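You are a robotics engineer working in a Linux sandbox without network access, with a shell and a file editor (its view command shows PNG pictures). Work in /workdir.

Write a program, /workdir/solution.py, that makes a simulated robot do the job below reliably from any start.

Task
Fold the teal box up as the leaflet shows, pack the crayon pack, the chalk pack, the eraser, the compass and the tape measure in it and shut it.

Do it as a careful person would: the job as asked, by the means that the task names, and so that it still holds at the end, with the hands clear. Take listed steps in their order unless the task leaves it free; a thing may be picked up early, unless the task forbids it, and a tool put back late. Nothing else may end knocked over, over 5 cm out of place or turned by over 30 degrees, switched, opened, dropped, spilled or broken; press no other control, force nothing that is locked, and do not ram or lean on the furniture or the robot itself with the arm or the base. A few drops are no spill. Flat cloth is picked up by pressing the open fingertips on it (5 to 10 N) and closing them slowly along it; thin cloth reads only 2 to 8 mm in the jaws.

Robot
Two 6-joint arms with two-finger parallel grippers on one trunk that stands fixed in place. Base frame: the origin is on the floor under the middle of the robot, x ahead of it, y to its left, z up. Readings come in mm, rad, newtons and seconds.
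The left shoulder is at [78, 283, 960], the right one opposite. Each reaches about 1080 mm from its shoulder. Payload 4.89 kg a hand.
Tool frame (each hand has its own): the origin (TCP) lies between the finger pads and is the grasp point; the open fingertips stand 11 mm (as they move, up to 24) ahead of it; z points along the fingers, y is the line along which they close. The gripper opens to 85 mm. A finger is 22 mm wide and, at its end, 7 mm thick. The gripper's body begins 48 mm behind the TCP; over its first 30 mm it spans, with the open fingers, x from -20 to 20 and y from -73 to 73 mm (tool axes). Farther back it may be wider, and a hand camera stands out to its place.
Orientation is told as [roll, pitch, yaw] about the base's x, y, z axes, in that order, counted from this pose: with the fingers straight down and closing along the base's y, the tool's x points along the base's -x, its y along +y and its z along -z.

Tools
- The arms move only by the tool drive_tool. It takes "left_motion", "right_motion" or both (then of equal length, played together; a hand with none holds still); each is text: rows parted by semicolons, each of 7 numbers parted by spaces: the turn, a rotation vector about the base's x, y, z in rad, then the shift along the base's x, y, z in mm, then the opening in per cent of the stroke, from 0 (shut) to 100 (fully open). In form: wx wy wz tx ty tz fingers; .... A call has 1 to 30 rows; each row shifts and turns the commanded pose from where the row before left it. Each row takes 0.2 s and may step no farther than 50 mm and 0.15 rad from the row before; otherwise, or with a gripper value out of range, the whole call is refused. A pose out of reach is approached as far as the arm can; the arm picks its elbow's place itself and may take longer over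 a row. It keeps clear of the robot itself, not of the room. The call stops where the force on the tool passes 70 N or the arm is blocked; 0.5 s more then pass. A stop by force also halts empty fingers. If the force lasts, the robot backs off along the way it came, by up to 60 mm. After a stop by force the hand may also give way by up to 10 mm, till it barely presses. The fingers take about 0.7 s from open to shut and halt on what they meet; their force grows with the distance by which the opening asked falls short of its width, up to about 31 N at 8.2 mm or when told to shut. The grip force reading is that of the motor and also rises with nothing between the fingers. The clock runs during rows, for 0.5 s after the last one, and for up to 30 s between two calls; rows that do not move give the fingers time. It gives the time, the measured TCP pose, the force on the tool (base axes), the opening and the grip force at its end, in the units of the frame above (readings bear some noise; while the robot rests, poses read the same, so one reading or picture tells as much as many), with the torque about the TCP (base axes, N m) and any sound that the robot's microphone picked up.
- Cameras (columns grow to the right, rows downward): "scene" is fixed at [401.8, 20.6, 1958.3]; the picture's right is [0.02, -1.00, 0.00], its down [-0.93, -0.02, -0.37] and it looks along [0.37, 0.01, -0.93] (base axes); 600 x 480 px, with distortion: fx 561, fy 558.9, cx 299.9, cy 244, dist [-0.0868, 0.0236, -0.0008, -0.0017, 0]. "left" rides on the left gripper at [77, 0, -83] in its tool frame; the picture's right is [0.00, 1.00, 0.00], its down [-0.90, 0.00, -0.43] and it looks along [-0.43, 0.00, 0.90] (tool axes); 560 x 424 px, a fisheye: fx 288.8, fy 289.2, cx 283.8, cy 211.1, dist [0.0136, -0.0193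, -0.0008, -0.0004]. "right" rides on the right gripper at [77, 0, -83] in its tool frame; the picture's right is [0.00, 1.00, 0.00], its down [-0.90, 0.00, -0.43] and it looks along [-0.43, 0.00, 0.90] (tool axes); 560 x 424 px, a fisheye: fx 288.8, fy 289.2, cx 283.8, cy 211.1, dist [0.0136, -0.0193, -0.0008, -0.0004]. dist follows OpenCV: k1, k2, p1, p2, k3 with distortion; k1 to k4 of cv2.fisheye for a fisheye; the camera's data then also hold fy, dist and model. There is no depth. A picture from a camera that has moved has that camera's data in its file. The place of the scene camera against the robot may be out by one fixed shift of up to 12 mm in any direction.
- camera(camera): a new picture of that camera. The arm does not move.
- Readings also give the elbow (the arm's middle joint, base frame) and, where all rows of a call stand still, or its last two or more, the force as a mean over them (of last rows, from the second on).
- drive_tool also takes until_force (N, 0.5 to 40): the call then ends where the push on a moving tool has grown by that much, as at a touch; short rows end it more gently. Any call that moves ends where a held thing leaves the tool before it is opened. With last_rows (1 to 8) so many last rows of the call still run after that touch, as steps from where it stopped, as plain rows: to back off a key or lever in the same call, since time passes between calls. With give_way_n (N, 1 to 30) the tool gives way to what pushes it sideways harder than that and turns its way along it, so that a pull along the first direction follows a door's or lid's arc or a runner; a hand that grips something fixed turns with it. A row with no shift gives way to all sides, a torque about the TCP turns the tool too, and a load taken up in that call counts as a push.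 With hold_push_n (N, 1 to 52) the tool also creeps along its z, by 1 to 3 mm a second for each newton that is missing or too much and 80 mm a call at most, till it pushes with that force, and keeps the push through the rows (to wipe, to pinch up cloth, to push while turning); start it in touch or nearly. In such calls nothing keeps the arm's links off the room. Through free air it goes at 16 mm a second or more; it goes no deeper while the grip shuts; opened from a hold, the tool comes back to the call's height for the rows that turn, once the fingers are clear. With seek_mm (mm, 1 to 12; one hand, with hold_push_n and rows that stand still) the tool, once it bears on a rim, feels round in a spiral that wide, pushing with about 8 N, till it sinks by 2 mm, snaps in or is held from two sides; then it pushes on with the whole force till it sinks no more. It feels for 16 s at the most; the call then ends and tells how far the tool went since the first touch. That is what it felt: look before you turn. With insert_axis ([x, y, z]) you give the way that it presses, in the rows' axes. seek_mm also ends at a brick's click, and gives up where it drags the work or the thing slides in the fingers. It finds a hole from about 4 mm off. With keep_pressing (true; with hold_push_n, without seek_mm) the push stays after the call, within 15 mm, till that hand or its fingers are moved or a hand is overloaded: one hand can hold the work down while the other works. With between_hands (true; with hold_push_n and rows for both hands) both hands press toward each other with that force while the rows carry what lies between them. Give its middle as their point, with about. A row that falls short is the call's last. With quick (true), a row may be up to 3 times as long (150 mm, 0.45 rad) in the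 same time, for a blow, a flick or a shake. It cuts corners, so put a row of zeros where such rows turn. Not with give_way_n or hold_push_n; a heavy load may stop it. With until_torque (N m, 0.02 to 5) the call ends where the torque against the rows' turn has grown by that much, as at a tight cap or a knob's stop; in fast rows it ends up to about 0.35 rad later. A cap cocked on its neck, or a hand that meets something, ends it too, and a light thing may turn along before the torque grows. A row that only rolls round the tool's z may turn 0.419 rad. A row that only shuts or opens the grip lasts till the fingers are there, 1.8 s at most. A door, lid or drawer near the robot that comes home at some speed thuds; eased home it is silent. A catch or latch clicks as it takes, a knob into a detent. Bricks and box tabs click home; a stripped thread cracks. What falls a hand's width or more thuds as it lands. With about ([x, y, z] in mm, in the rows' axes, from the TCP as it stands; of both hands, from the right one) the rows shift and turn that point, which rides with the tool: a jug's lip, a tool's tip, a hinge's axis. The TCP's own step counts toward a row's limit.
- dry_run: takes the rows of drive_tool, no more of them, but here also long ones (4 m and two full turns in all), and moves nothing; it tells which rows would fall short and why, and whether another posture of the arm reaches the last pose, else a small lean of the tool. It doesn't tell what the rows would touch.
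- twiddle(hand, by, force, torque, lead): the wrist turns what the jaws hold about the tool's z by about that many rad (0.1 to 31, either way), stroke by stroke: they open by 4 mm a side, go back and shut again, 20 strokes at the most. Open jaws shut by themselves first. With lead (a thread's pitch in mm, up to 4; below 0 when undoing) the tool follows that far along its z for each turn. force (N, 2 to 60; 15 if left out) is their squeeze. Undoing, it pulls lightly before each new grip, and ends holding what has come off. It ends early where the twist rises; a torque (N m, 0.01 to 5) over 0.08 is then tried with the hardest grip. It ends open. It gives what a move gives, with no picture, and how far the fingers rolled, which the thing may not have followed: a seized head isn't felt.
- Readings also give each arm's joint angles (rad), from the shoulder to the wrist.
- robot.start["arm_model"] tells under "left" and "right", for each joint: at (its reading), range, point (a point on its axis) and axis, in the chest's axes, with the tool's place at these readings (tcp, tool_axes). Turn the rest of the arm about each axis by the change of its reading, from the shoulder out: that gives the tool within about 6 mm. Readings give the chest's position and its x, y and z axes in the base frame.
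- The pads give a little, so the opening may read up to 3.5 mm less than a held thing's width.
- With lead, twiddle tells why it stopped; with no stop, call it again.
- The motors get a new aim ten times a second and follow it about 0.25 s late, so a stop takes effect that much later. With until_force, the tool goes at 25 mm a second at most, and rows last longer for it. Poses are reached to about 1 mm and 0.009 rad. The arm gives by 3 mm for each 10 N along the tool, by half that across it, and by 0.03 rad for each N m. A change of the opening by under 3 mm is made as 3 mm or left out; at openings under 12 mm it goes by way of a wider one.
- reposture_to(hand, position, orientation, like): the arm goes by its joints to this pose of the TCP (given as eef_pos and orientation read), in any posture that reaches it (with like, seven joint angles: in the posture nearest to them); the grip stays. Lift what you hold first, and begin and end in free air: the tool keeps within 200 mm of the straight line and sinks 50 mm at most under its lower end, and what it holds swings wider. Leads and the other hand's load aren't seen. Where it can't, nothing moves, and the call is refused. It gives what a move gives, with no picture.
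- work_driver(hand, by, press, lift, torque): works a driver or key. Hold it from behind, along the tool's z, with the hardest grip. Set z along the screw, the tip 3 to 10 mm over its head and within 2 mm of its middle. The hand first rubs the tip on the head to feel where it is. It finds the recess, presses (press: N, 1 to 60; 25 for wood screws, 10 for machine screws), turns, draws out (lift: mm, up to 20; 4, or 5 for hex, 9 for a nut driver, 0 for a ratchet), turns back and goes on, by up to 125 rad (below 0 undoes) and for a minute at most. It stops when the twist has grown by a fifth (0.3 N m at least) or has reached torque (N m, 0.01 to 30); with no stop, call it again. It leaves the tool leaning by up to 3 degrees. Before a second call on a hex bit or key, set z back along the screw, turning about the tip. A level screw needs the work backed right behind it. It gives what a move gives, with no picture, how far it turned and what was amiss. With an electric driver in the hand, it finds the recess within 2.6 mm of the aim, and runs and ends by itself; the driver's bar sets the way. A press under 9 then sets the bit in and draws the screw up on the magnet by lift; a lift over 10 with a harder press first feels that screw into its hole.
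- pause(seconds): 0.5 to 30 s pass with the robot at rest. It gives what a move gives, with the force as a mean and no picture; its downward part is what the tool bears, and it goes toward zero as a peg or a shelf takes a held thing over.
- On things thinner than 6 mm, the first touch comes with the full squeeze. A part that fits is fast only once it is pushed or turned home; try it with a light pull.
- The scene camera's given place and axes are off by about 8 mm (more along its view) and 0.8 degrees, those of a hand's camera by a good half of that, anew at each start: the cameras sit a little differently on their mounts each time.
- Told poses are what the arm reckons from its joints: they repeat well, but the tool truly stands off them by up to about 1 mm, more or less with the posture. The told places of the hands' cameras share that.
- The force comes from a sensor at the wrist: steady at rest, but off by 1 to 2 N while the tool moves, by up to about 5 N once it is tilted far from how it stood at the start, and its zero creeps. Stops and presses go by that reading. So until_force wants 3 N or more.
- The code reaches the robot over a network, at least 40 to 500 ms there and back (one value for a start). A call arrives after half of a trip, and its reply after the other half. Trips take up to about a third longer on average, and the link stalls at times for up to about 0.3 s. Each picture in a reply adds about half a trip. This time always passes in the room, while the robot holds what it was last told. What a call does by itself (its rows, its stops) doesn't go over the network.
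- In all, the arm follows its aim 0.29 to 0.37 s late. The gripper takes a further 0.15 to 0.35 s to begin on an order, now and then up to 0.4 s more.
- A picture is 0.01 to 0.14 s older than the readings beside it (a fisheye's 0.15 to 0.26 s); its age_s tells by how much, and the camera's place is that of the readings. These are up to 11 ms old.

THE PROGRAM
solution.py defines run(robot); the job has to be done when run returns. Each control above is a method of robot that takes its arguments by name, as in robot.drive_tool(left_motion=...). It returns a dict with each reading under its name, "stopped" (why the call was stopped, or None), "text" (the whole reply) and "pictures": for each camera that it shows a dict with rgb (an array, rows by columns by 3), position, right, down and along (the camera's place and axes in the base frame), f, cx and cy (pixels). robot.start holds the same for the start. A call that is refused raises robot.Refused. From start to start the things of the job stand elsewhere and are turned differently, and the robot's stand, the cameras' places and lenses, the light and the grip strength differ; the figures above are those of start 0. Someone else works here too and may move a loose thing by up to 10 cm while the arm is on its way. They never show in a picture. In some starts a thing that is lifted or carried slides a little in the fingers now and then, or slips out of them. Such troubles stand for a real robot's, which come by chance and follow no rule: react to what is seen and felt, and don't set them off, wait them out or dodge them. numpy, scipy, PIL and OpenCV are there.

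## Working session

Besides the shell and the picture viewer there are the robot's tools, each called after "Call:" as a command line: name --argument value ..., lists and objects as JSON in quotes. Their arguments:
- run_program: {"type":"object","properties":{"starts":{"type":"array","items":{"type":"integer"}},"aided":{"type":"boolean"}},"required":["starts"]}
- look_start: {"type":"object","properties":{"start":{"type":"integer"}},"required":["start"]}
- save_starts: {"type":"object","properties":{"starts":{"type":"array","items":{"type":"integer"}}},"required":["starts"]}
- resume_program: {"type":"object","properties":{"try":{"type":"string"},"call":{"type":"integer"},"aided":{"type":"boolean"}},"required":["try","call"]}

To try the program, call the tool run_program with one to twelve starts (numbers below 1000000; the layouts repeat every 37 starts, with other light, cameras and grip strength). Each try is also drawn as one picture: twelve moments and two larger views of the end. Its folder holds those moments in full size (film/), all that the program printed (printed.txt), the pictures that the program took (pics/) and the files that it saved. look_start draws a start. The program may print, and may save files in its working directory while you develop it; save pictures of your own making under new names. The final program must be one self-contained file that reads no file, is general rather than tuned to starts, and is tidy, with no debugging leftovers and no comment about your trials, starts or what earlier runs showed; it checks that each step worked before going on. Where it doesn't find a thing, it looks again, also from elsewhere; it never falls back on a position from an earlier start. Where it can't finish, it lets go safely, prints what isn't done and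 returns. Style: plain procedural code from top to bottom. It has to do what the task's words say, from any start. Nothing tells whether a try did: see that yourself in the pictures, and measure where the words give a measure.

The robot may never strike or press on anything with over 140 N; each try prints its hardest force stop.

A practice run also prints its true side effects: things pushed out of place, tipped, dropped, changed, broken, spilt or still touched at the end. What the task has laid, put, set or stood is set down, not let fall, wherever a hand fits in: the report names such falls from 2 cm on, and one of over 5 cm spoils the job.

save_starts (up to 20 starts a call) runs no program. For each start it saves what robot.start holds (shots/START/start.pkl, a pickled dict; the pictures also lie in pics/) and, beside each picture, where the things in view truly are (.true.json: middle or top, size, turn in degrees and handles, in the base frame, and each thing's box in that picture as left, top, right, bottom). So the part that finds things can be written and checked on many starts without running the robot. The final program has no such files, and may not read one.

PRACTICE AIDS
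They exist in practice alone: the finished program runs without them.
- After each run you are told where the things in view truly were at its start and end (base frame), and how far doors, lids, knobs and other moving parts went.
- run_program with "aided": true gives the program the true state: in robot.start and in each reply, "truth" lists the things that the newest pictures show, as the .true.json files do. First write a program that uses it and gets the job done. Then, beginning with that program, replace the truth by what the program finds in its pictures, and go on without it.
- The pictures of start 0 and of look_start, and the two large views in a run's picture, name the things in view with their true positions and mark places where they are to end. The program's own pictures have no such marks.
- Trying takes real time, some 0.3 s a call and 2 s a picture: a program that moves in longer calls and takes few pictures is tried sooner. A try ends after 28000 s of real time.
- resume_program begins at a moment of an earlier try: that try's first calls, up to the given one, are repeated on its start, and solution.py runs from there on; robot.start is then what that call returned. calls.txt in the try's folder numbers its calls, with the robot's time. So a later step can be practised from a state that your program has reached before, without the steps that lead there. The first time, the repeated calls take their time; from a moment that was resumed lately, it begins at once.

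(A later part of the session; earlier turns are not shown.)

View /workdir/v/a.png

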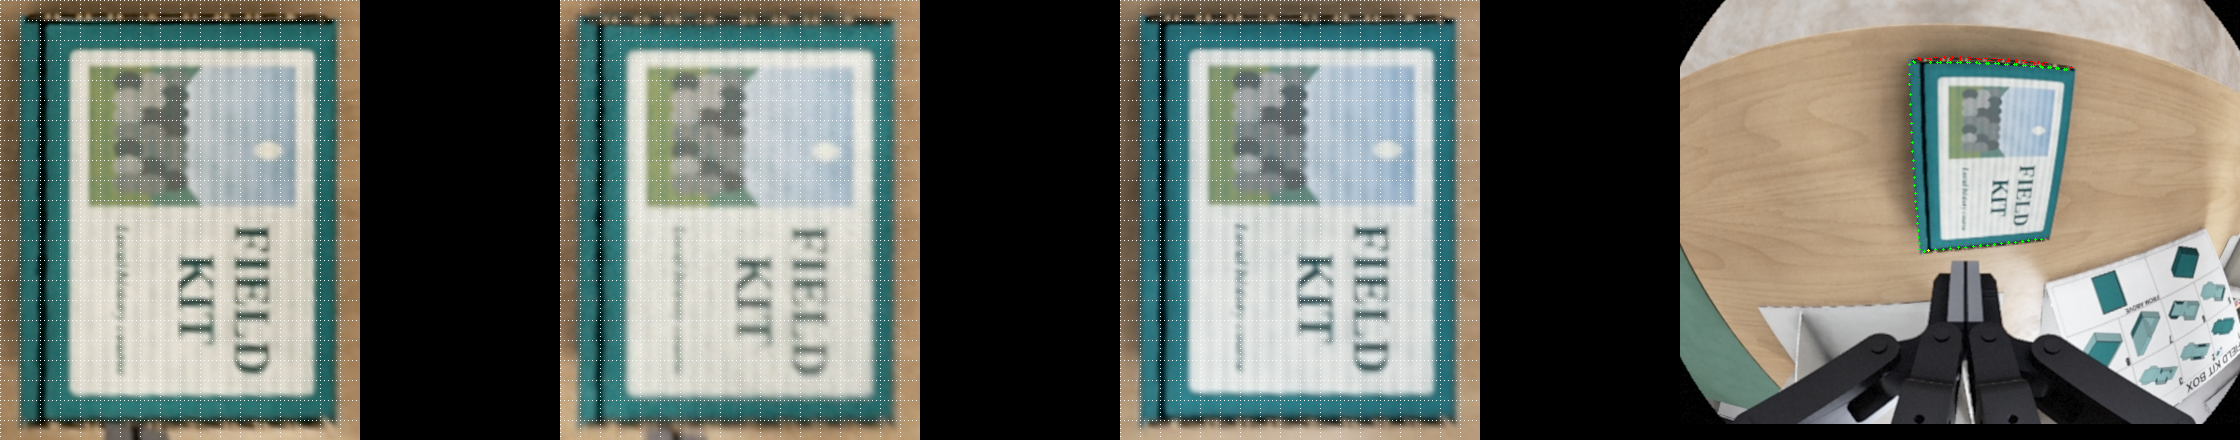

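```bash
cd /workdir; wc -l src/*.py dev/*.py dev/b; cat src/a_head.py src/b_shapes.py
```

```text
   43 src/a_head.py
  142 src/b_shapes.py
  153 src/c_see.py
  154 src/d_move.py
  122 src/e_look.py
  351 src/f_fold.py
  160 src/g_pack.py
   47 src/h_shut.py
   28 src/i_run.py
   47 dev/P.py
   25 dev/avg.py
   19 dev/cam.py
   89 dev/debug.py
   11 dev/edge.py
   37 dev/extra.py
   24 dev/geo.py
   36 dev/kin.py
   85 dev/lib.py
   13 dev/mont.py
   21 dev/room.py
  188 dev/st.py
    4 dev/sub.py
   12 dev/top.py
   16 dev/zoom.py
    5 dev/b
 1832 total
"""Fold the teal mailer box, pack five things into it and shut it.

Box frame (mm): origin on the table under the middle of the box's floor, u away from the
robot, v toward the lid, z up. Where the lid lies to the robot's right, the frame is a mirror
image and the hands swap their parts. Angles are in degrees; a fold angle is 0 when flat.
"""
import re
from types import SimpleNamespace

import cv2
import numpy as np
from scipy.spatial.transform import Rotation

TABLE = 740.0
U, V, Z = np.eye(3)
DOWN = np.diag([-1.0, 1.0, -1.0])
HANDS = ("left", "right")
SIDES = (("far", 1), ("near", -1))

# What the program knows as it goes: the last reply, the hands' aims, the box, the cameras.
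S = SimpleNamespace()


class Trouble(Exception):
    """A step that could not be done."""


def sin(a):
    return np.sin(np.radians(a))


def cos(a):
    return np.cos(np.radians(a))


def turn(vector):
    return Rotation.from_rotvec(np.radians(vector)).as_matrix()


def wrap(a, period=360):
    return (a + period / 2) % period - period / 2


# ---------------------------------------------------------------- shapes

def slab(outline, low, high, cuts="", bare=False):
    """A convex slab as half-spaces, with points along its rims. Edges marked x are cuts without colour."""
    a = np.array(outline, float)
    step = np.roll(a, -1, 0) - a
    length = np.linalg.norm(step, axis=1)
    along = step / length[:, None]
    out = along[:, ::-1] * (1, -1)
    out *= np.sign(((a - a.mean(0)) * out).sum(1))[:, None]
    planes, painted = np.zeros((18, 4)), np.full(18, not bare)
    planes[:2] = (0, 0, 1, high), (0, 0, -1, -low)
    planes[2:len(a) + 2, :2], planes[2:len(a) + 2, 3] = out, (out * a).sum(1)
    for i, mark in enumerate(cuts):
        painted[i + 2] = mark != "x"
        planes[i + 2, 3] += mark != "x"
    rim = [(*(a[i] + step[i] * (k + 0.5) / n), z, *along[i], 0)
           for i, n in enumerate(np.ceil(length / 9).astype(int)) for k in range(n) for z in (low, high)]
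    return SimpleNamespace(planes=planes, painted=painted, rim=np.array(rim), outline=a)


def band(half0, v0, half1, v1):
    return [(-half0, v0), (half0, v0), (half1, v1), (-half1, v1)]


def disc(radius):
    return [(radius * cos(a), radius * sin(a)) for a in np.arange(0, 360, 22.5)]


def make_blank():
    """The panels of the box: name -> (shape, parent, a point of its crease, the way it sticks out)."""
    def panel(outline, cuts, parent=None, u=0, v=0, out=U):
        return slab(outline, 0, 3, cuts), parent, np.array([u, v, 1.5]), out

    panels = {
        "floor": panel(band(101.3, -78.2, 101.3, 75), "----"),
        "front wall": panel(band(102, -78.2, 102, -126.2), "-x-x", "floor", 0, -78.2, -V),
        "wall top": panel(band(99, -126.2, 99, -133), "-x-x", "front wall", 0, -126.2, -V),
        "inner wall": panel(band(98.8, -133, 96, -178.2), "-xxx", "wall top", 0, -133, -V),
        "back wall": panel(band(101, 75, 101, 123), "-x-x", "floor", 0, 75, V),
        "lid": panel(band(97, 123, 97, 266), "----", "back wall", 0, 123, V),
        "flap": panel(band(92.3, 266, 81, 306.5), "-xxx", "lid", 0, 266, V)}
    for end, s in SIDES:
        side = np.array([(101.3, -75), (149.7, -75), (149.7, 71.5), (101.3, 71.5)]) * (s, 1)
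        front = np.array([(106, -75), (147.7, -75), (147.7, -114), (138, -133.7), (106, -133.7)]) * (s, 1)
        back = np.array([(106, 71.5), (147.7, 71.5), (147.7, 107), (138, 127.2), (106, 127.2)]) * (s, 1)
        wing = np.array([(97, 260), (97, 129.5), (112, 136.5), (125.5, 152), (137.2, 175), (137.2, 244.5)]) * (s, 1)
        tab = np.array([(38, -178), (74, -178), (74, -181), (38, -181)]) * (s, 1)
        slot = np.array([(38.2, -73.5), (74.2, -73.5), (74.2, -68.5), (38.2, -68.5)]) * (s, 1)
        panels[end + " slot"] = slab(slot, 2.9, 3.1, bare=True), "floor", Z, U
        panels[end + " tab"] = panel(tab, "-xxx", "inner wall", 0, -178, -V)
        panels[end + " side"] = panel(side, "-x--", "floor", s * 101.3, 0, s * U)
        panels[end + " front ear"] = panel(front, "-xxxx", end + " side", 0, -75, -V)
        panels[end + " back ear"] = panel(back, "-xxxx", end + " side", 0, 71.5, V)
        panels[end + " wing"] = panel(wing, "-xxxxx", "lid", s * 97, 0, s * U)
    return panels


PANELS = make_blank()


def block(length, width, height, tint):
    """A block lying flat, and standing on its long side."""
    return [((length, w, h), slab(band(length / 2, -w / 2, length / 2, w / 2), h - 0.5, h), tint)
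            for w, h in ((width, height), (height, width))]


# The things to pack, and each way that they can lie: size, the part that the cameras go by, its colour.
THINGS = {
    "tape measure": [((50, 50, 19), slab(disc(25.3), 15, 16), "yellow")],
    "compass": [((48, 48, 17), slab(disc(20.5), 16, 17), "white"), ((48, 48, 17), slab(disc(24.3), 15, 16), "yellow")],
    "crayon pack": block(90, 46, 18, "orange"),
    "chalk pack": block(84, 36, 20, "white"),
    "eraser": block(56, 26, 17, "pink")}

WOOD = np.array([180, 140, 100], np.float32)


def place(name, x, y, yaw=0.0, z=0.0, lie=0):
    """The pose of the box or a thing: where the middle of its underside is, and how it is turned."""
    return dict(name=name, x=x, y=y, z=z, yaw=yaw, pitch=0.0, roll=0.0, mirror=1, lie=lie)


def frame(q):
    """The axes and the origin of a pose."""
    axes = Rotation.from_euler("ZYX", [q["yaw"], q["pitch"], q["roll"]], degrees=True).as_matrix()
    return axes * (1, q["mirror"], 1), np.array([q["x"], q["y"], TABLE + q["z"]])


def size(q):
    return THINGS[q["name"]][q["lie"]][0]


def is_round(q):
    return q["name"] in THINGS and size(q)[0] == size(q)[1]


def colour(q):
    return THINGS[q["name"]][q["lie"]][2] if q["name"] in THINGS else "teal"


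def apart(a, b):
    return np.hypot(a["x"] - b["x"], a["y"] - b["y"])


def tilt(q):
    return np.hypot(q["pitch"], q["roll"])


def parts(q):
    """The slabs of the box or thing, each with its turn and shift in the base frame."""
    base = frame(q)
    if q["name"] in THINGS:
        return [(THINGS[q["name"]][q["lie"]][1], *base)]
    placed = {}
    for name, (shape, parent, crease, out) in PANELS.items():
        rot, shift = placed[parent][1:] if parent else base
        fold = turn(np.array([out[1], -out[0], 0]) * q.get(name, 0))
        placed[name] = shape, rot @ fold, shift + rot @ (crease - fold @ crease)
    return list(placed.values())


def cast(q, origin, points):
    """For the rays from origin through points: how far they get, and whether they meet colour."""
    placed = parts(q)
    count = max(len(shape.outline) for shape, _, _ in placed) + 2
    normals = np.array([shape.planes[:count, :3] @ rot.T for shape, rot, _ in placed])
    gaps = np.array([shape.planes[:count, 3] - n @ (origin - shift) for (shape, _, shift), n in zip(placed, normals)])
    rays = points - origin
    rays /= np.linalg.norm(rays, axis=1, keepdims=True)
    rates = (rays @ normals.reshape(-1, 3).T).reshape(len(rays), *gaps.shape)
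    with np.errstate(divide="ignore", invalid="ignore"):
        times = gaps / rates
    entries = np.where(rates < 0, times, -np.inf)
    depth = entries.max(2)
    depth[(depth > np.where(rates > 0, times, np.inf).min(2)) | (depth < 0)] = np.inf
    first = depth.argmin(1)
    face = entries[np.arange(len(rays)), first].argmax(1)
    depth = depth.min(1)
    return depth, np.array([shape.painted for shape, _, _ in placed])[first, face] & np.isfinite(depth)
```

```bash
cd /workdir; cat src/c_see.py src/d_move.py
```

```text
# ---------------------------------------------------------------- seeing

def eye(pic, q):
    """Place and axes of a picture's camera, with the correction of its mount that q or S holds."""
    mount = np.array([q.get((pic["camera"], i), S.mounts.get((pic["camera"], i), 0.0)) for i in range(8)])
    axes = np.array([pic["right"], pic["down"], pic["along"]], float)
    return pic["position"] + mount[:3] @ axes + (*mount[6:], 0), turn(mount[3:6]) @ axes


def project(pic, q, points):
    origin, axes = eye(pic, q)
    x, y, z = np.moveaxis((points - origin) @ axes.T, -1, 0)
    k = pic["dist"]
    if pic["model"] == "fisheye":
        r = np.hypot(x, y) + 1e-9
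        t = np.arctan2(r, z)
        scale = t * np.polyval([k[3], k[2], k[1], k[0], 1], t * t) / r
        a, b = x * scale, y * scale
    else:
        x, y = x / z, y / z
        r = x * x + y * y
        scale = np.polyval([k[4], k[1], k[0], 1], r)
        a = x * scale + 2 * k[2] * x * y + k[3] * (r + 2 * x * x)
        b = y * scale + 2 * k[3] * x * y + k[2] * (r + 2 * y * y)
    return np.stack([pic["cx"] + pic["f"] * a, pic["cy"] + pic["fy"] * b], -1)


def sample(image, pixels, outside=0):
    pixels = pixels.astype(np.float32)
    return cv2.remap(image, pixels[..., 0], pixels[..., 1], cv2.INTER_LINEAR, borderValue=outside)


def ramp(value, low, high):
    return np.clip((value - low) / (high - low), 0, 1).astype(np.float32)


def prepare(pic, camera):
    """Add to a picture how much each pixel looks like each colour, and where the grippers hide things."""
    rgb = cv2.GaussianBlur(pic["rgb"].astype(np.float32), (0, 0), 0.7)
    hue = -np.diff(np.log(rgb + 6), axis=2)
    wood = rgb[(np.linalg.norm(hue + np.diff(np.log(WOOD)), axis=2) < 0.17) & (rgb[..., 0] > 70)]
    if len(wood) > 4000:
        rgb *= WOOD / np.median(wood, 0)
    red, green, blue = np.moveaxis(rgb, -1, 0)
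    teal = ramp((green - red) / (green + red + 12), 0.04, 0.34) * (blue > 0.7 * green - 3)
    rg, gb = np.log((red + 6) / (green + 6)), np.log((green + 6) / (blue + 6))
    like = {"orange": ramp(rg, 0.36, 0.52) * ramp(gb, 0.2, 0.4),
            "pink": ramp(rg - gb, 0.08, 0.3) * ramp(gb, 0.45, 0.3),
            "yellow": ramp(gb - 1.3 * rg, 0.2, 0.45) * ramp(gb, 0.35, 0.6),
            "white": ramp(rg, -0.6, -0.25) * ramp(rg + gb, 0.44, 0.2) * ramp(rg - gb, 0.35, 0.2)}
    for tint in like.values():
        # Only a thing's top counts: its flanks are darker.
        tint *= ramp(red / np.maximum(70, cv2.dilate(red * tint, np.ones((15, 15)))), 0.35, 0.85)
    like["teal"] = teal
    dark = ((rgb.max(2) < 42) & (teal < 0.4)).astype(np.uint8)
    hidden = cv2.dilate(cv2.morphologyEx(dark, cv2.MORPH_OPEN, np.ones((7, 7))), np.ones((9, 9)))
    return dict(pic, camera=camera, like=like, chroma=(green + blue) / 2 - red, hidden=hidden)


def search(pic, q, reach, yaws):
    """Where, within reach of q and at one of the yaws, its silhouette matches best: (score, pose)."""
    cell, half, height = (2, 60, size(q)[2] - 4) if q["name"] in THINGS else (5, 330, 3)

    def grid(span):
        x, y = np.meshgrid(*[np.arange(-(span // cell), span // cell + 1) * cell] * 2, indexing="ij")
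        return np.stack([q["x"] + x, q["y"] + y, np.full(x.shape, TABLE + q["z"] + height)], -1)

    area, patch = grid(half + reach), grid(half)
    seen = sample(pic["like"][colour(q)], project(pic, q, area))
    for twin in S.things.values():
        if is_round(q) and twin and is_round(twin) and twin["name"] != q["name"] and colour(twin) == colour(q):
            seen[np.hypot(area[..., 0] - twin["x"], area[..., 1] - twin["y"]) < 24] = 0
    best = -1, q
    for yaw in yaws:
        mask = cast(dict(q, yaw=yaw), eye(pic, q)[0], patch.reshape(-1, 3))[1].reshape(patch.shape[:2])
        mask = mask.astype(np.float32)
        ring = cv2.dilate(mask, np.ones((9, 9))) - mask
        scores = cv2.matchTemplate(seen, mask / mask.sum() - ring / ring.sum(), cv2.TM_CCORR)
        i, j = (np.array(np.unravel_index(scores.argmax(), scores.shape)) - len(scores) // 2) * cell
        if scores.max() > best[0]:
            best = float(scores.max()), dict(q, x=q["x"] + i, y=q["y"] + j, yaw=yaw)
    return best


def rim_points(q, shift=0):
    return np.vstack([(shape.rim[:, :3] + shift * shape.rim[:, 3:]) @ rot.T + at for shape, rot, at in parts(q)])


def outline(pic, q):
    """The rim points at which the picture should show the colour end, and the way out of it."""
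    origin, points = eye(pic, q)[0], rim_points(q)
    rays = points - origin
    dist = np.linalg.norm(rays, axis=1)
    across = np.cross(rays, rim_points(q, 1) - points)
    across /= np.linalg.norm(across, axis=1, keepdims=True) + 1e-9
    wide = across * (1.4 * dist / pic["f"])[:, None]
    depth, met = cast(q, origin, np.vstack([points - wide, points - across / 8, points + across / 8, points + wide]))
    depth, met = depth.reshape(4, -1), met.reshape(4, -1)
    sign = met[1].astype(int) - met[2]
    pixels = project(pic, q, points)
    keep = (sign != 0) & (met[0] == met[1]) & (met[2] == met[3]) & (abs(depth[1:3].min(0) - dist) < 5)
    keep &= sample(pic["hidden"], pixels[None], 1)[0] == 0
    tangent = project(pic, q, rim_points(q, 1)) - pixels
    out = tangent[:, ::-1] * (1, -1) / (np.linalg.norm(tangent, axis=1, keepdims=True) + 1e-9)
    out *= np.sign(((project(pic, q, points + across * sign[:, None]) - pixels) * out).sum(1))[:, None]
    return np.flatnonzero(keep), pixels[keep], out[keep]


def edges(pic, q, pixels, out, reach):
    """How many pixels outward the colour really ends at each of these points; nan where it doesn't."""
    if not len(pixels):
        return np.zeros(0)
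    offsets = np.arange(-reach - 3, reach + 3.1, 0.5)
    lines = pixels[:, None] + out[:, None] * offsets[:, None]
    like = sample(pic["like"][colour(q)], lines)
    fall = (like[:, :-6] - like[:, 6:])[:, 3:-3] * (sample(pic["hidden"], lines, 1)[:, 6:-6] == 0)
    at = (fall * (1 - 0.4 * abs(offsets[6:-6]) / reach)).argmax(1)
    rows = np.arange(len(at))[:, None]
    sharp = sample(pic["chroma"], lines) if colour(q) == "teal" else like
    near = at[:, None] + 6 + np.arange(-4, 5)
    slope = np.maximum(sharp[rows, near - 1] - sharp[rows, near + 1], 0) ** 2 + 1e-9
    return np.where(fall[rows[:, 0], at] > 0.35, (slope * offsets[near]).sum(1) / slope.sum(1), np.nan)


def agreement(pic, q, reach=2):
    """How many of the outline's points the picture bears out, and how many it should."""
    index, pixels, out = outline(pic, q)
    return int((abs(edges(pic, q, pixels, out, reach)) <= reach).sum()), len(index)


def fit(pics, q, spread, reaches=(12, 7, 4, 3, 2)):
    """Adjust the entries of q named in spread, each about that unsure, till the outline meets the edges."""
    names, sigma = list(spread), np.array(list(spread.values()), float)
    prior, q = np.array([q[n] for n in names], float), dict(q)
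    for reach in reaches:
        errors, slopes = [], []
        for pic in pics:
            index, pixels, out = outline(pic, q)
            offset = edges(pic, q, pixels, out, reach)
            ok = np.isfinite(offset)
            moved = [{**q, n: q[n] + 0.05} for n in names]
            shifts = [project(pic, m, rim_points(m)[index[ok]]) - pixels[ok] for m in moved]
            slopes.append(np.array([(s * out[ok]).sum(1) / 0.05 for s in shifts]).T)
            errors.append(offset[ok])
        errors, slopes = np.concatenate(errors), np.vstack(slopes)
        pull, change = (prior - [q[n] for n in names]) / sigma ** 2, np.zeros(len(names))
        for scale in (reach, reach / 2, reach / 4, reach / 4):
            weighted = slopes.T / (1 + ((errors - slopes @ change) / scale) ** 2) ** 2
            change = np.linalg.solve(weighted @ slopes + np.diag(sigma ** -2), weighted @ errors + pull)
        q.update({n: q[n] + c for n, c in zip(names, change)})
    return q


# ---------------------------------------------------------------- moving

def pose(hand):
    """The hand's measured place and axes, corrected so that both arms agree."""
    offset = [S.mounts.get((hand, 6), 0), S.mounts.get((hand, 7), 0), 0]
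    axes = Rotation.from_euler("xyz", S.reply[hand + "_orientation"]).as_matrix() @ DOWN
    return np.add(S.reply[hand + "_eef_pos"], offset), axes


def force(hand):
    """The force on the hand, in the box's axes."""
    return S.reply[hand + "_ft_force"] @ frame(S.box)[0]


def settle(hand):
    S.aim[hand] = (*pose(hand), S.aim[hand][2])


def shoulder(hand):
    """Where the arm's first axis stands."""
    return np.array([60, 420 if hand == "left" else -420, 960])


def spare(hand, point, axes):
    """By how much the arm could stretch beyond this pose."""
    wrist = point - 242 * axes[:, 2] - shoulder(hand)
    out = np.hypot(*wrist[:2])
    tilt = np.arctan2(axes[:2, 2] @ wrist[:2] / out, -axes[2, 2])
    return 817 - np.hypot(np.sqrt(max(0, out ** 2 - 134 ** 2)) - 100 * np.cos(tilt), wrist[2] - 100 * np.sin(tilt))


def eased(hand, stop):
    """The waypoint, leaning about the fingertips toward the shoulder as far as the arm's length demands."""
    point, axes, width = stop
    end, hinge = point + 22 * axes[:, 2], np.cross(point - shoulder(hand), Z)
    for degrees in range(40):
        if spare(hand, point, axes) > (10 if degrees else 6):
            break
        axes = turn(hinge / np.linalg.norm(hinge)) @ axes
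        point = end - 22 * axes[:, 2]
    return point, axes, width


def plan(ways, step):
    """For each hand, the rows that take it through its waypoints, and the aim after each row."""
    rows, last = {hand: [] for hand in ways}, dict(S.aim)
    for stops in zip(*[[eased(hand, stop) for stop in ways[hand]] for hand in ways]):
        legs = {hand: (stop[0] - last[hand][0], Rotation.from_matrix(stop[1] @ last[hand][1].T).as_rotvec(), stop[2])
                for hand, stop in zip(ways, stops)}
        count = 1 + int(max(max(np.linalg.norm(d) / step, np.linalg.norm(w) / 0.145) for d, w, _ in legs.values()))
        for hand, (shift, spin, width) in legs.items():
            for _ in range(count):
                last[hand] = last[hand][0] + shift / count, turn(np.degrees(spin) / count) @ last[hand][1], width
                rows[hand].append((" ".join(f"{x:.5f}" for x in (*spin / count, *shift / count, width / 0.85)), last[hand]))
    return rows


def move(ways, step=45, **options):
    """Take each hand through its waypoints (place, axes, opening). Tells why it stopped early, if it did."""
    for _ in range(60):
        rows = plan(ways, step)
        S.reply = S.robot.drive_tool(**{hand + "_motion": ";".join(row for row, _ in rows[hand][:30]) for hand in ways},
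                                     **options)
        text, stopped = S.reply["text"], S.reply["stopped"]
        S.clicks += text.count("click")
        early = re.search(r"(?:stopped in|as the arm can:) row (\d+)", text)
        for hand in ways:
            done = int(early[1]) if early else min(30, len(rows[hand]))
            S.aim[hand] = rows[hand][done - 1][1]
            if early or stopped or "hold_push_n" in options:
                settle(hand)
        if stopped and not ("left the tool" in stopped or "as was asked" in stopped):
            raise Trouble(stopped)
        if stopped and (S.carrying or options):
            return stopped
        ways = {hand: [stop for _, stop in rows[hand][done - bool(stopped):]] for hand in ways}
        if not any(ways.values()):
            return None
    raise Trouble("an arm does not get where it should")


def go(hand, *stops, **options):
    return move({hand: stops}, **options)


def wait(seconds):
    if seconds >= 0.5:
        S.reply = S.robot.pause(seconds=seconds)


def lean(hand, own=0, away=0, yaw=0):
    """Tool axes in the box frame, the wrist leaning to the hand's own side and away from the robot."""
    return turn([own if hand == S.front else -own, away, 0]) @ turn(Z * yaw) @ DOWN


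def tip(point, axes, width=0, pad=0, q=None):
    """The waypoint that puts the fingertips at a point of the box (or of q); with pad, that pad's tip."""
    q = q or S.box
    rot, origin = frame(q)
    ahead = np.interp(width, [0, 20, 40, 60, 85], [24.5, 24, 22, 18.5, 11])
    return origin + rot @ (point - axes @ (0, pad * width / 2, ahead)), rot @ axes * (1, q["mirror"], 1), width


def touch(point, axes, *ways, q=None):
    """The waypoint at which the shut fingertips reach just up to a point, along each of the given ways."""
    return tip(point - sum(n * (11 * abs(n @ axes[:, 0]) + 6 * abs(n @ axes[:, 1])) for n in ways), axes, q=q)


def shifted(stop, by, width=None):
    return stop[0] + frame(S.box)[0] @ by, stop[1], stop[2] if width is None else width


def raised(stop, height=110):
    return shifted(stop, Z * max(0, TABLE + height - stop[0][2]))


def enter(hand, *stops, height=110):
    """Go up, across at that height and down to the first waypoint; once there, on through the others."""
    go(hand, raised(S.aim[hand], height), raised(stops[0], height), *[stops[0]] * (3 if stops[1:] else 0), *stops)


def press(hand, push):
    """Press straight down with that force, till the hand is moved again."""
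    for _ in range(3):
        go(hand, *[S.aim[hand]] * 6, hold_push_n=push, keep_pressing=True, insert_axis=[0, 0, -1])
        if force(hand)[2] > 0.7 * push:
            return
    raise Trouble("the box could not be held down")


def hold(hand, point, push, own=30):
    """Pin the box to the table with the shut fingers, till the hand is moved again."""
    axes = lean(hand, own)
    enter(hand, touch(point + Z * 2, axes, -Z), height=max(110, point[2] + 70))
    press(hand, push)


def let_go(hand, height=130):
    go(hand, shifted(S.aim[hand], Z * 25), shifted(S.aim[hand], Z * 45))
    settle(hand)
    go(hand, raised(S.aim[hand], height))


def aside(hand, height=200):
    """Take a hand out of the other's way."""
    enter(hand, tip((-60, 360 if hand == S.back else -260, height), lean(hand, 10)), height=height)


def park():
    """Take both hands out of the scene camera's view."""
    move({hand: [raised(S.aim[hand], 240), (np.array([400, side * 420, 1000]), DOWN, 0)]
          for hand, side in zip(HANDS, (1, -1))})
```

```bash
cd /workdir; cat src/e_look.py src/i_run.py; cat dev/b; cat dev/debug.py
```

```text
# ---------------------------------------------------------------- looking

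def snap(camera):
    return prepare(S.robot.camera(camera=camera)["pictures"][camera], camera)


def view(hand, stop, height=0):
    """A picture from a waypoint in free air."""
    go(hand, raised(S.aim[hand], height), raised(stop, height), stop, stop)
    if np.linalg.norm(pose(hand)[0] - stop[0]) > 1.2:
        settle(hand)
    return snap(hand)


def merit(pic, q):
    found, expected = agreement(pic, q, 3)
    return 1.5 * found - 0.5 * expected


def fit_box(pic, q, doubts):
    """The box as a picture shows it, or None. doubts: for some folds, the angles that they may have."""
    spread = {"x": 8, "y": 8, "yaw": 2, **{name: 3 for name in PANELS if q[name] != 0}}
    for name in doubts:
        spread[name] = 8
    if doubts:
        q = fit([pic], q, {"x": 8, "y": 8, "yaw": 2}, (10, 5, 3))
    for _ in range(1 + (len(doubts) > 1)):
        for name, angles in doubts.items():
            q = max(({**q, name: float(angle)} for angle in angles), key=lambda guess: merit(pic, guess))
    q = fit([pic], q, spread, (5, 4, 3, 2) if doubts else (12, 7, 4, 3, 2))
    found, expected = agreement(pic, q)
    return q if found > max(40, 0.6 * expected) else None


def look(hand, v, doubts=None, height=110):
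    """Measure where the box is and how it is folded, from above the given v; look further if it has moved."""
    for u, dv, z in ((-15, 0, 215), (-50, 30 if hand == S.back else -30, 260)):
        pic = view(hand, tip((u, v + dv, z), lean(hand, 10, -5)), height)
        q = fit_box(pic, S.box, doubts or {})
        if q is None:
            q = fit_box(pic, search(pic, S.box, 130, S.box["yaw"] + np.arange(-30, 31, 4))[1], doubts or {})
        if q:
            S.box = q
            return pic
    raise Trouble("the box is not to be seen as it should be")


def unsure(q, **spread):
    """The spread for fitting a thing; a round thing's yaw does not show."""
    return {"x": 8, "y": 8, **spread, **({} if is_round(q) else {"yaw": 10})}


def find_thing(pic, guess, reach):
    """Where a picture shows the thing, within reach of the guess and taken to lie level, or None."""
    finds = []
    for lie in range(len(THINGS[guess["name"]])):
        q = dict(guess, lie=lie, pitch=0.0, roll=0.0)
        score, q = search(pic, q, reach, [0] if is_round(q) else range(0, 180, 10))
        q = fit([pic], q, unsure(q), (4, 2) if pic["camera"] == "scene" else (9, 5, 3))
        least = 0.35 if q["name"] == "tape measure" else 0.55
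        finds += [dict(q, score=score)] * (score > least)
    return max(finds, key=lambda q: q["score"], default=None)


def measure(pics, guess):
    """The full pose of a thing, which may lean on something, from pictures of it; None if they do not agree."""
    finds = []
    for lie in range(len(THINGS[guess["name"]])):
        for roll, pitch in ((0, 0), (25, 0), (-25, 0), (0, 20), (0, -20)):
            q = dict(guess, lie=lie, roll=roll, pitch=pitch, z=guess["z"] + (abs(roll) + abs(pitch)) / 2.5)
            q = fit(pics, search(pics[0], q, 16, [q["yaw"]])[1], unsure(q, z=12), (20, 10))
            finds.append(fit(pics, q, unsure(q, z=10, pitch=12, roll=12), (10, 6, 4, 3)))
    for z in (0.0, 3.0):
        q = dict(finds[5 * guess["lie"]], z=z, pitch=0.0, roll=0.0)
        finds.append(fit(pics, q, unsure(q), (6, 4, 3)))
    return finds


def survey(pic, name):
    """Look for a thing all over the part of the table that the arms reach."""
    finds = [find_thing(pic, place(name, 790, y), 240) for y in (-460, 0, 460)]
    return max(filter(None, finds), key=lambda q: q["score"], default=None)


def find_blank():
    """Find the flat box, and by it learn how the cameras really sit."""
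    for _ in range(3):
        park()
        scene = snap("scene")
        score, q = search(scene, {**place("box", 800, 0), **dict.fromkeys(PANELS, 0.0)}, 320, range(0, 360, 6))
        if score > 0.6:
            break
    else:
        raise Trouble("the flat box was not found")
    q = fit([scene], q, {"x": 20, "y": 20, "yaw": 5}, (6, 4, 2))
    q["mirror"] = 1 if abs(wrap(q["yaw"])) < 90 else -1
    q["yaw"] = wrap(q["yaw"], 180)
    S.back, S.front = HANDS[::q["mirror"]]
    S.box = dict(q, x=min(q["x"], 770), yaw=0.0)
    pics = []
    for hand, v, side in ((S.front, -60, -1), (S.back, 150, 1)):
        for point, axes in (((-15, v, 215), lean(hand, 10, -5)), ((-10, v + 50, 150), lean(hand, 0, -5, -80)),
                            ((-10, v, 110), lean(hand, 10, -5)), ((-10, v - 50, 150), lean(hand, 0, -5, 80))):
            pics.append(view(hand, tip(point, axes)))
        aside(hand)
    q = search(pics[0], q, 130, q["yaw"] + np.arange(-30, 31, 3))[1]
    spread = {(hand, i): s for hand in HANDS for i, s in enumerate([4, 4, 5, 0.4, 0.4, 0.4, 1.5, 1.5])}
    q = fit(pics, {**q, **dict.fromkeys(spread, 0.0)}, {**spread, "x": 20, "y": 20, "yaw": 5}, (16, 12, 8, 5, 3, 2, 2))
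    if any(found < 0.6 * expected for found, expected in (agreement(pic, q) for pic in pics)):
        raise Trouble("the hands' pictures of the flat box do not agree")
    S.mounts = {key: q.pop(key) for key in spread}
    S.box = q
    seen = search(scene, q, 60, [q["yaw"]])[1]
    S.mounts.update({("scene", 6): q["x"] - seen["x"], ("scene", 7): q["y"] - seen["y"]})
    spread = {("scene", i): s for i, s in enumerate([6, 6, 12, 0.5, 0.5, 0.8])}
    seen = fit([scene], {**q, **dict.fromkeys(spread, 0.0)}, spread, (6, 4, 2))
    S.mounts.update({key: seen[key] for key in spread})
    S.things = {name: survey(scene, name) for name in THINGS}
    for hand in HANDS:
        settle(hand)


# ---------------------------------------------------------------- the job

def lay_out():
    find_blank()
    S.work = choose_place()
    square_up()


STEPS = [("finding the box and sliding it into reach", lay_out), ("folding the sides and ears", fold_sides_and_ears),
         ("rolling the front wall over", fold_front), ("folding the lid's wings and flap", fold_wings_and_flap),
         ("folding the back wall", fold_back_wall), ("packing", pack_all), ("shutting the lid", shut_lid)]


def begin(robot):
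    S.robot, S.reply, S.mounts, S.clicks, S.carrying = robot, robot.start, {}, 0, False
    S.box = place("box", 0, 0)
    S.aim = {hand: (*pose(hand), 85) for hand in HANDS}


def run(robot):
    begin(robot)
    for number, (_, step) in enumerate(STEPS):
        try:
            step()
        except (Trouble, robot.Refused) as why:
            print(f"Stopped: {why}. Not done:", "; ".join(title for title, _ in STEPS[number:]))
            break
    park()
#!/bin/bash
# b [final | LAST [RESUME pickle]]
cd /workdir; cat src/[a-y]_*.py > solution.py
if [ "$1" != final ]; then cat dev/debug.py >> solution.py; echo "LAST=${1:-9}; RESUME='${2:+/workdir/runs/$2}'" >> solution.py; [ -f dev/extra.py ] && cat dev/extra.py >> solution.py; fi
python3 -m pyflakes solution.py 2>/dev/null | grep -v redefinition; python3 -c "import runpy; runpy.run_path('solution.py')"


# ================= practice-only logging =================
import pickle, sys, traceback, builtins, os
np.set_printoptions(precision=1, suppress=True, linewidth=220)
TN={'far side':'right side','near side':'left side','far front ear':'right front ear','near front ear':'left front ear','far back ear':'right back ear','near back ear':'left back ear','far wing':'right lid wing','near wing':'left lid wing','flap':'lid flap'}
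SH={'far side':'Fs','near side':'Ns','far front ear':'Ffe','near front ear':'Nfe','far back ear':'Fbe','near back ear':'Nbe','far wing':'Fw','near wing':'Nw','flap':'flap','front wall':'fw','wall top':'top','inner wall':'in','back wall':'bw','lid':'lid'}
LEFT=False
DB=SimpleNamespace(calls=0,now={},clock=0,piccall=0)
def log(*a):
    with open('log.txt','a') as f: builtins.print(*a,file=f)
def print(*a):
    log('PRINT',*a); builtins.print(*a)
def tname(n):
    if S.box.get('mirror',1)<0: n=n.replace('far','X').replace('near','far').replace('X','near')
    return 'teal box '+TN.get(n,n)
def tangles():
    return ' '.join(f"{s}={DB.now[tname(n)]['now']:.0f}" for n,s in SH.items() if tname(n) in DB.now and 'now' in DB.now[tname(n)] and abs(DB.now[tname(n)]['now'])>.5)
def tbox():
    b=DB.now.get('teal box inside') 
    if not b or 'floor' not in S.box: return ''
    e=(np.array(b['top'][:2])-[S.box['x'],S.box['y']])@frame(S.box)[0][:2,:2]
    return f"d({e[0]:.1f},{e[1]:.1f},{wrap(b['yaw']-S.box['yaw'],180):.1f})"+(f"t{b['tilt']}" if b.get('tilt') else '')
class Proxy:
    def __init__(s,r): s.r=r; s.start=r.start; s.Refused=r.Refused; s.upd(r.start)
    def upd(s,r):
        t=r.get('truth'); DB.clock=r.get('clock',DB.clock)
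        if t: DB.now={x['name']:x for x in (t['things'] if isinstance(t,dict) else t)}
    def __getattr__(s,n):
        def call(**kw):
            r=getattr(s.r,n)(**kw); DB.calls+=1; s.upd(r)
            if n=='camera': DB.piccall=DB.calls
            if n=='drive_tool':
                t=' '.join(l for l in r['text'].split('\n') if not l.startswith(('left_','right_','chest','clock','left joints','right joints')))
                DB.text=t.replace('the force on the tool changed by as much as was asked','UF').split('; the commanded pose')[0][:150]
                if 'reach' in t or (r['stopped'] and 'UF' not in DB.text and ('left the' not in t or LEFT)): log('  !!',caller(),DB.text)
            return r
        return call
def caller():
    fs=[f for f in traceback.extract_stack() if f.filename.endswith('solution.py') and f.name not in ('move','go','call','caller','enter','run','<module>','look','view','_w','<lambda>','raised')]
    return f'{fs[-1].name}:{fs[-1].lineno}' if fs else ''
_move=move; TRACE=(); SPLIT=True; PICS=()
def move(ways,step=45,**kw):
    n=len(next(iter(ways.values()))); traced=caller().split(':')[0] in TRACE
    if traced and n>1 and not kw and SPLIT:
        for i in range(n):
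            if i and all(np.allclose(w[i][0],w[i-1][0]) and np.allclose(w[i][1],w[i-1][1]) and w[i][2]==w[i-1][2] for w in ways.values()): continue
            r=move({h:w[i:i+1] for h,w in ways.items()},step)
            if r: return r
        return
    try: return _move(ways,step,**kw)
    finally:
        rot,o=frame(S.box)
        if traced:
            for c in PICS: S.robot.camera(camera=c)
        log(f" m{DB.calls} {DB.clock:.0f}s {caller()}",*[f"{h[0]}{(pose(h)[0]-o)@rot} F{force(h)} o{S.reply[h+'_opening']}" for h in ways],*[f"{h[0]}F{force(h)}o{S.reply[h+'_opening']}" for h in HANDS if traced and h not in ways],tangles(),tbox(),DB.text if 'reach' not in DB.text else '')
_fit_box=fit_box
def fit_box(pic,q,doubts):
    r=_fit_box(pic,q,doubts); pickle.dump((q,doubts,r,S.mounts,DB.now,(pic['position'],pic['age_s'])),open(f'fit_{DB.piccall:03d}.pkl','wb'))
    if r is None: log(f'LOOK {DB.piccall} failed')
    return r
_look=look
def look(*a,**k):
    pic=_look(*a,**k); q=S.box; pickle.dump(({k:v for k,v in vars(S).items() if k not in('robot','reply')},DB.calls),open(f'look{DB.calls}.pkl','wb'))
    log(f"LOOK {DB.piccall} {DB.clock:.0f}s {caller()} ({q['x']:.0f},{q['y']:.0f},{q['yaw']:.1f})",tbox(),*[f"{s}={q[n]:.0f}"+(f"/{DB.now[tname(n)]['now']:.0f}" if tname(n) in DB.now and abs(DB.now[tname(n)]['now']-q[n])>1.5 else '') for n,s in SH.items() if q[n]!=0])
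    return pic
def restore(robot,path):
    robot=Proxy(robot); begin(robot); st,DB.calls=pickle.load(open('/workdir/runs/'+path,'rb')); vars(S).update(st); S.reply=robot.start
def run(robot):
    robot=Proxy(robot); begin(robot); first=0
    if RESUME:
        st,DB.calls=pickle.load(open(RESUME,'rb')); first=int(RESUME[-5]); vars(S).update(st); S.reply=robot.start
    for i,(title,step) in enumerate(STEPS):
        if i<first or i>LAST: continue
        pickle.dump(({k:v for k,v in vars(S).items() if k not in('robot','reply')},DB.calls),open(f'stage{i}.pkl','wb'))
        log(f'STAGE {i} call {DB.calls} {DB.clock:.0f}s',title)
        try: step()
        except (Trouble,robot.Refused) as why:
            print('Stopped:',why,traceback.format_exc().split('\n')[-6:-2]); snap('scene'); return
        if i==0: log('THINGS',{n:(q and (round(q['x']),round(q['y']),round(q['score'],2))) for n,q in S.things.items()},'work',S.work['x'],S.work['y'],np.array(list(S.mounts.values())))
    log(f'END call {DB.calls} {DB.clock:.0f}s',tangles())
    if LAST>=6: park()
_find_thing=find_thing
def find_thing(pic,guess,reach):
    q=_find_thing(pic,guess,reach); t=DB.now.get(guess['name'])
    if pic['camera']!='scene':
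        pickle.dump((guess,reach,q,S.mounts,DB.now,(pic['position'],pic['age_s'])),open(f'fit_{DB.piccall:03d}t.pkl','wb'))
        log(f"FIND {DB.piccall} {DB.clock:.0f}s {caller()} {guess['name']}", q and f"({q['x']:.0f},{q['y']:.0f},{q['z']:.0f}) s{q['score']:.2f} a{agreement(pic,q,3)}", t and q and f"err({t['centre'][0]-q['x']:.1f},{t['centre'][1]-q['y']:.1f},{wrap(t['yaw']-q['yaw'],180):.0f}) z{t['centre'][2]-TABLE:.0f}", t and not q and (t['centre'],t.get('tilt')) or '')
    return q
```

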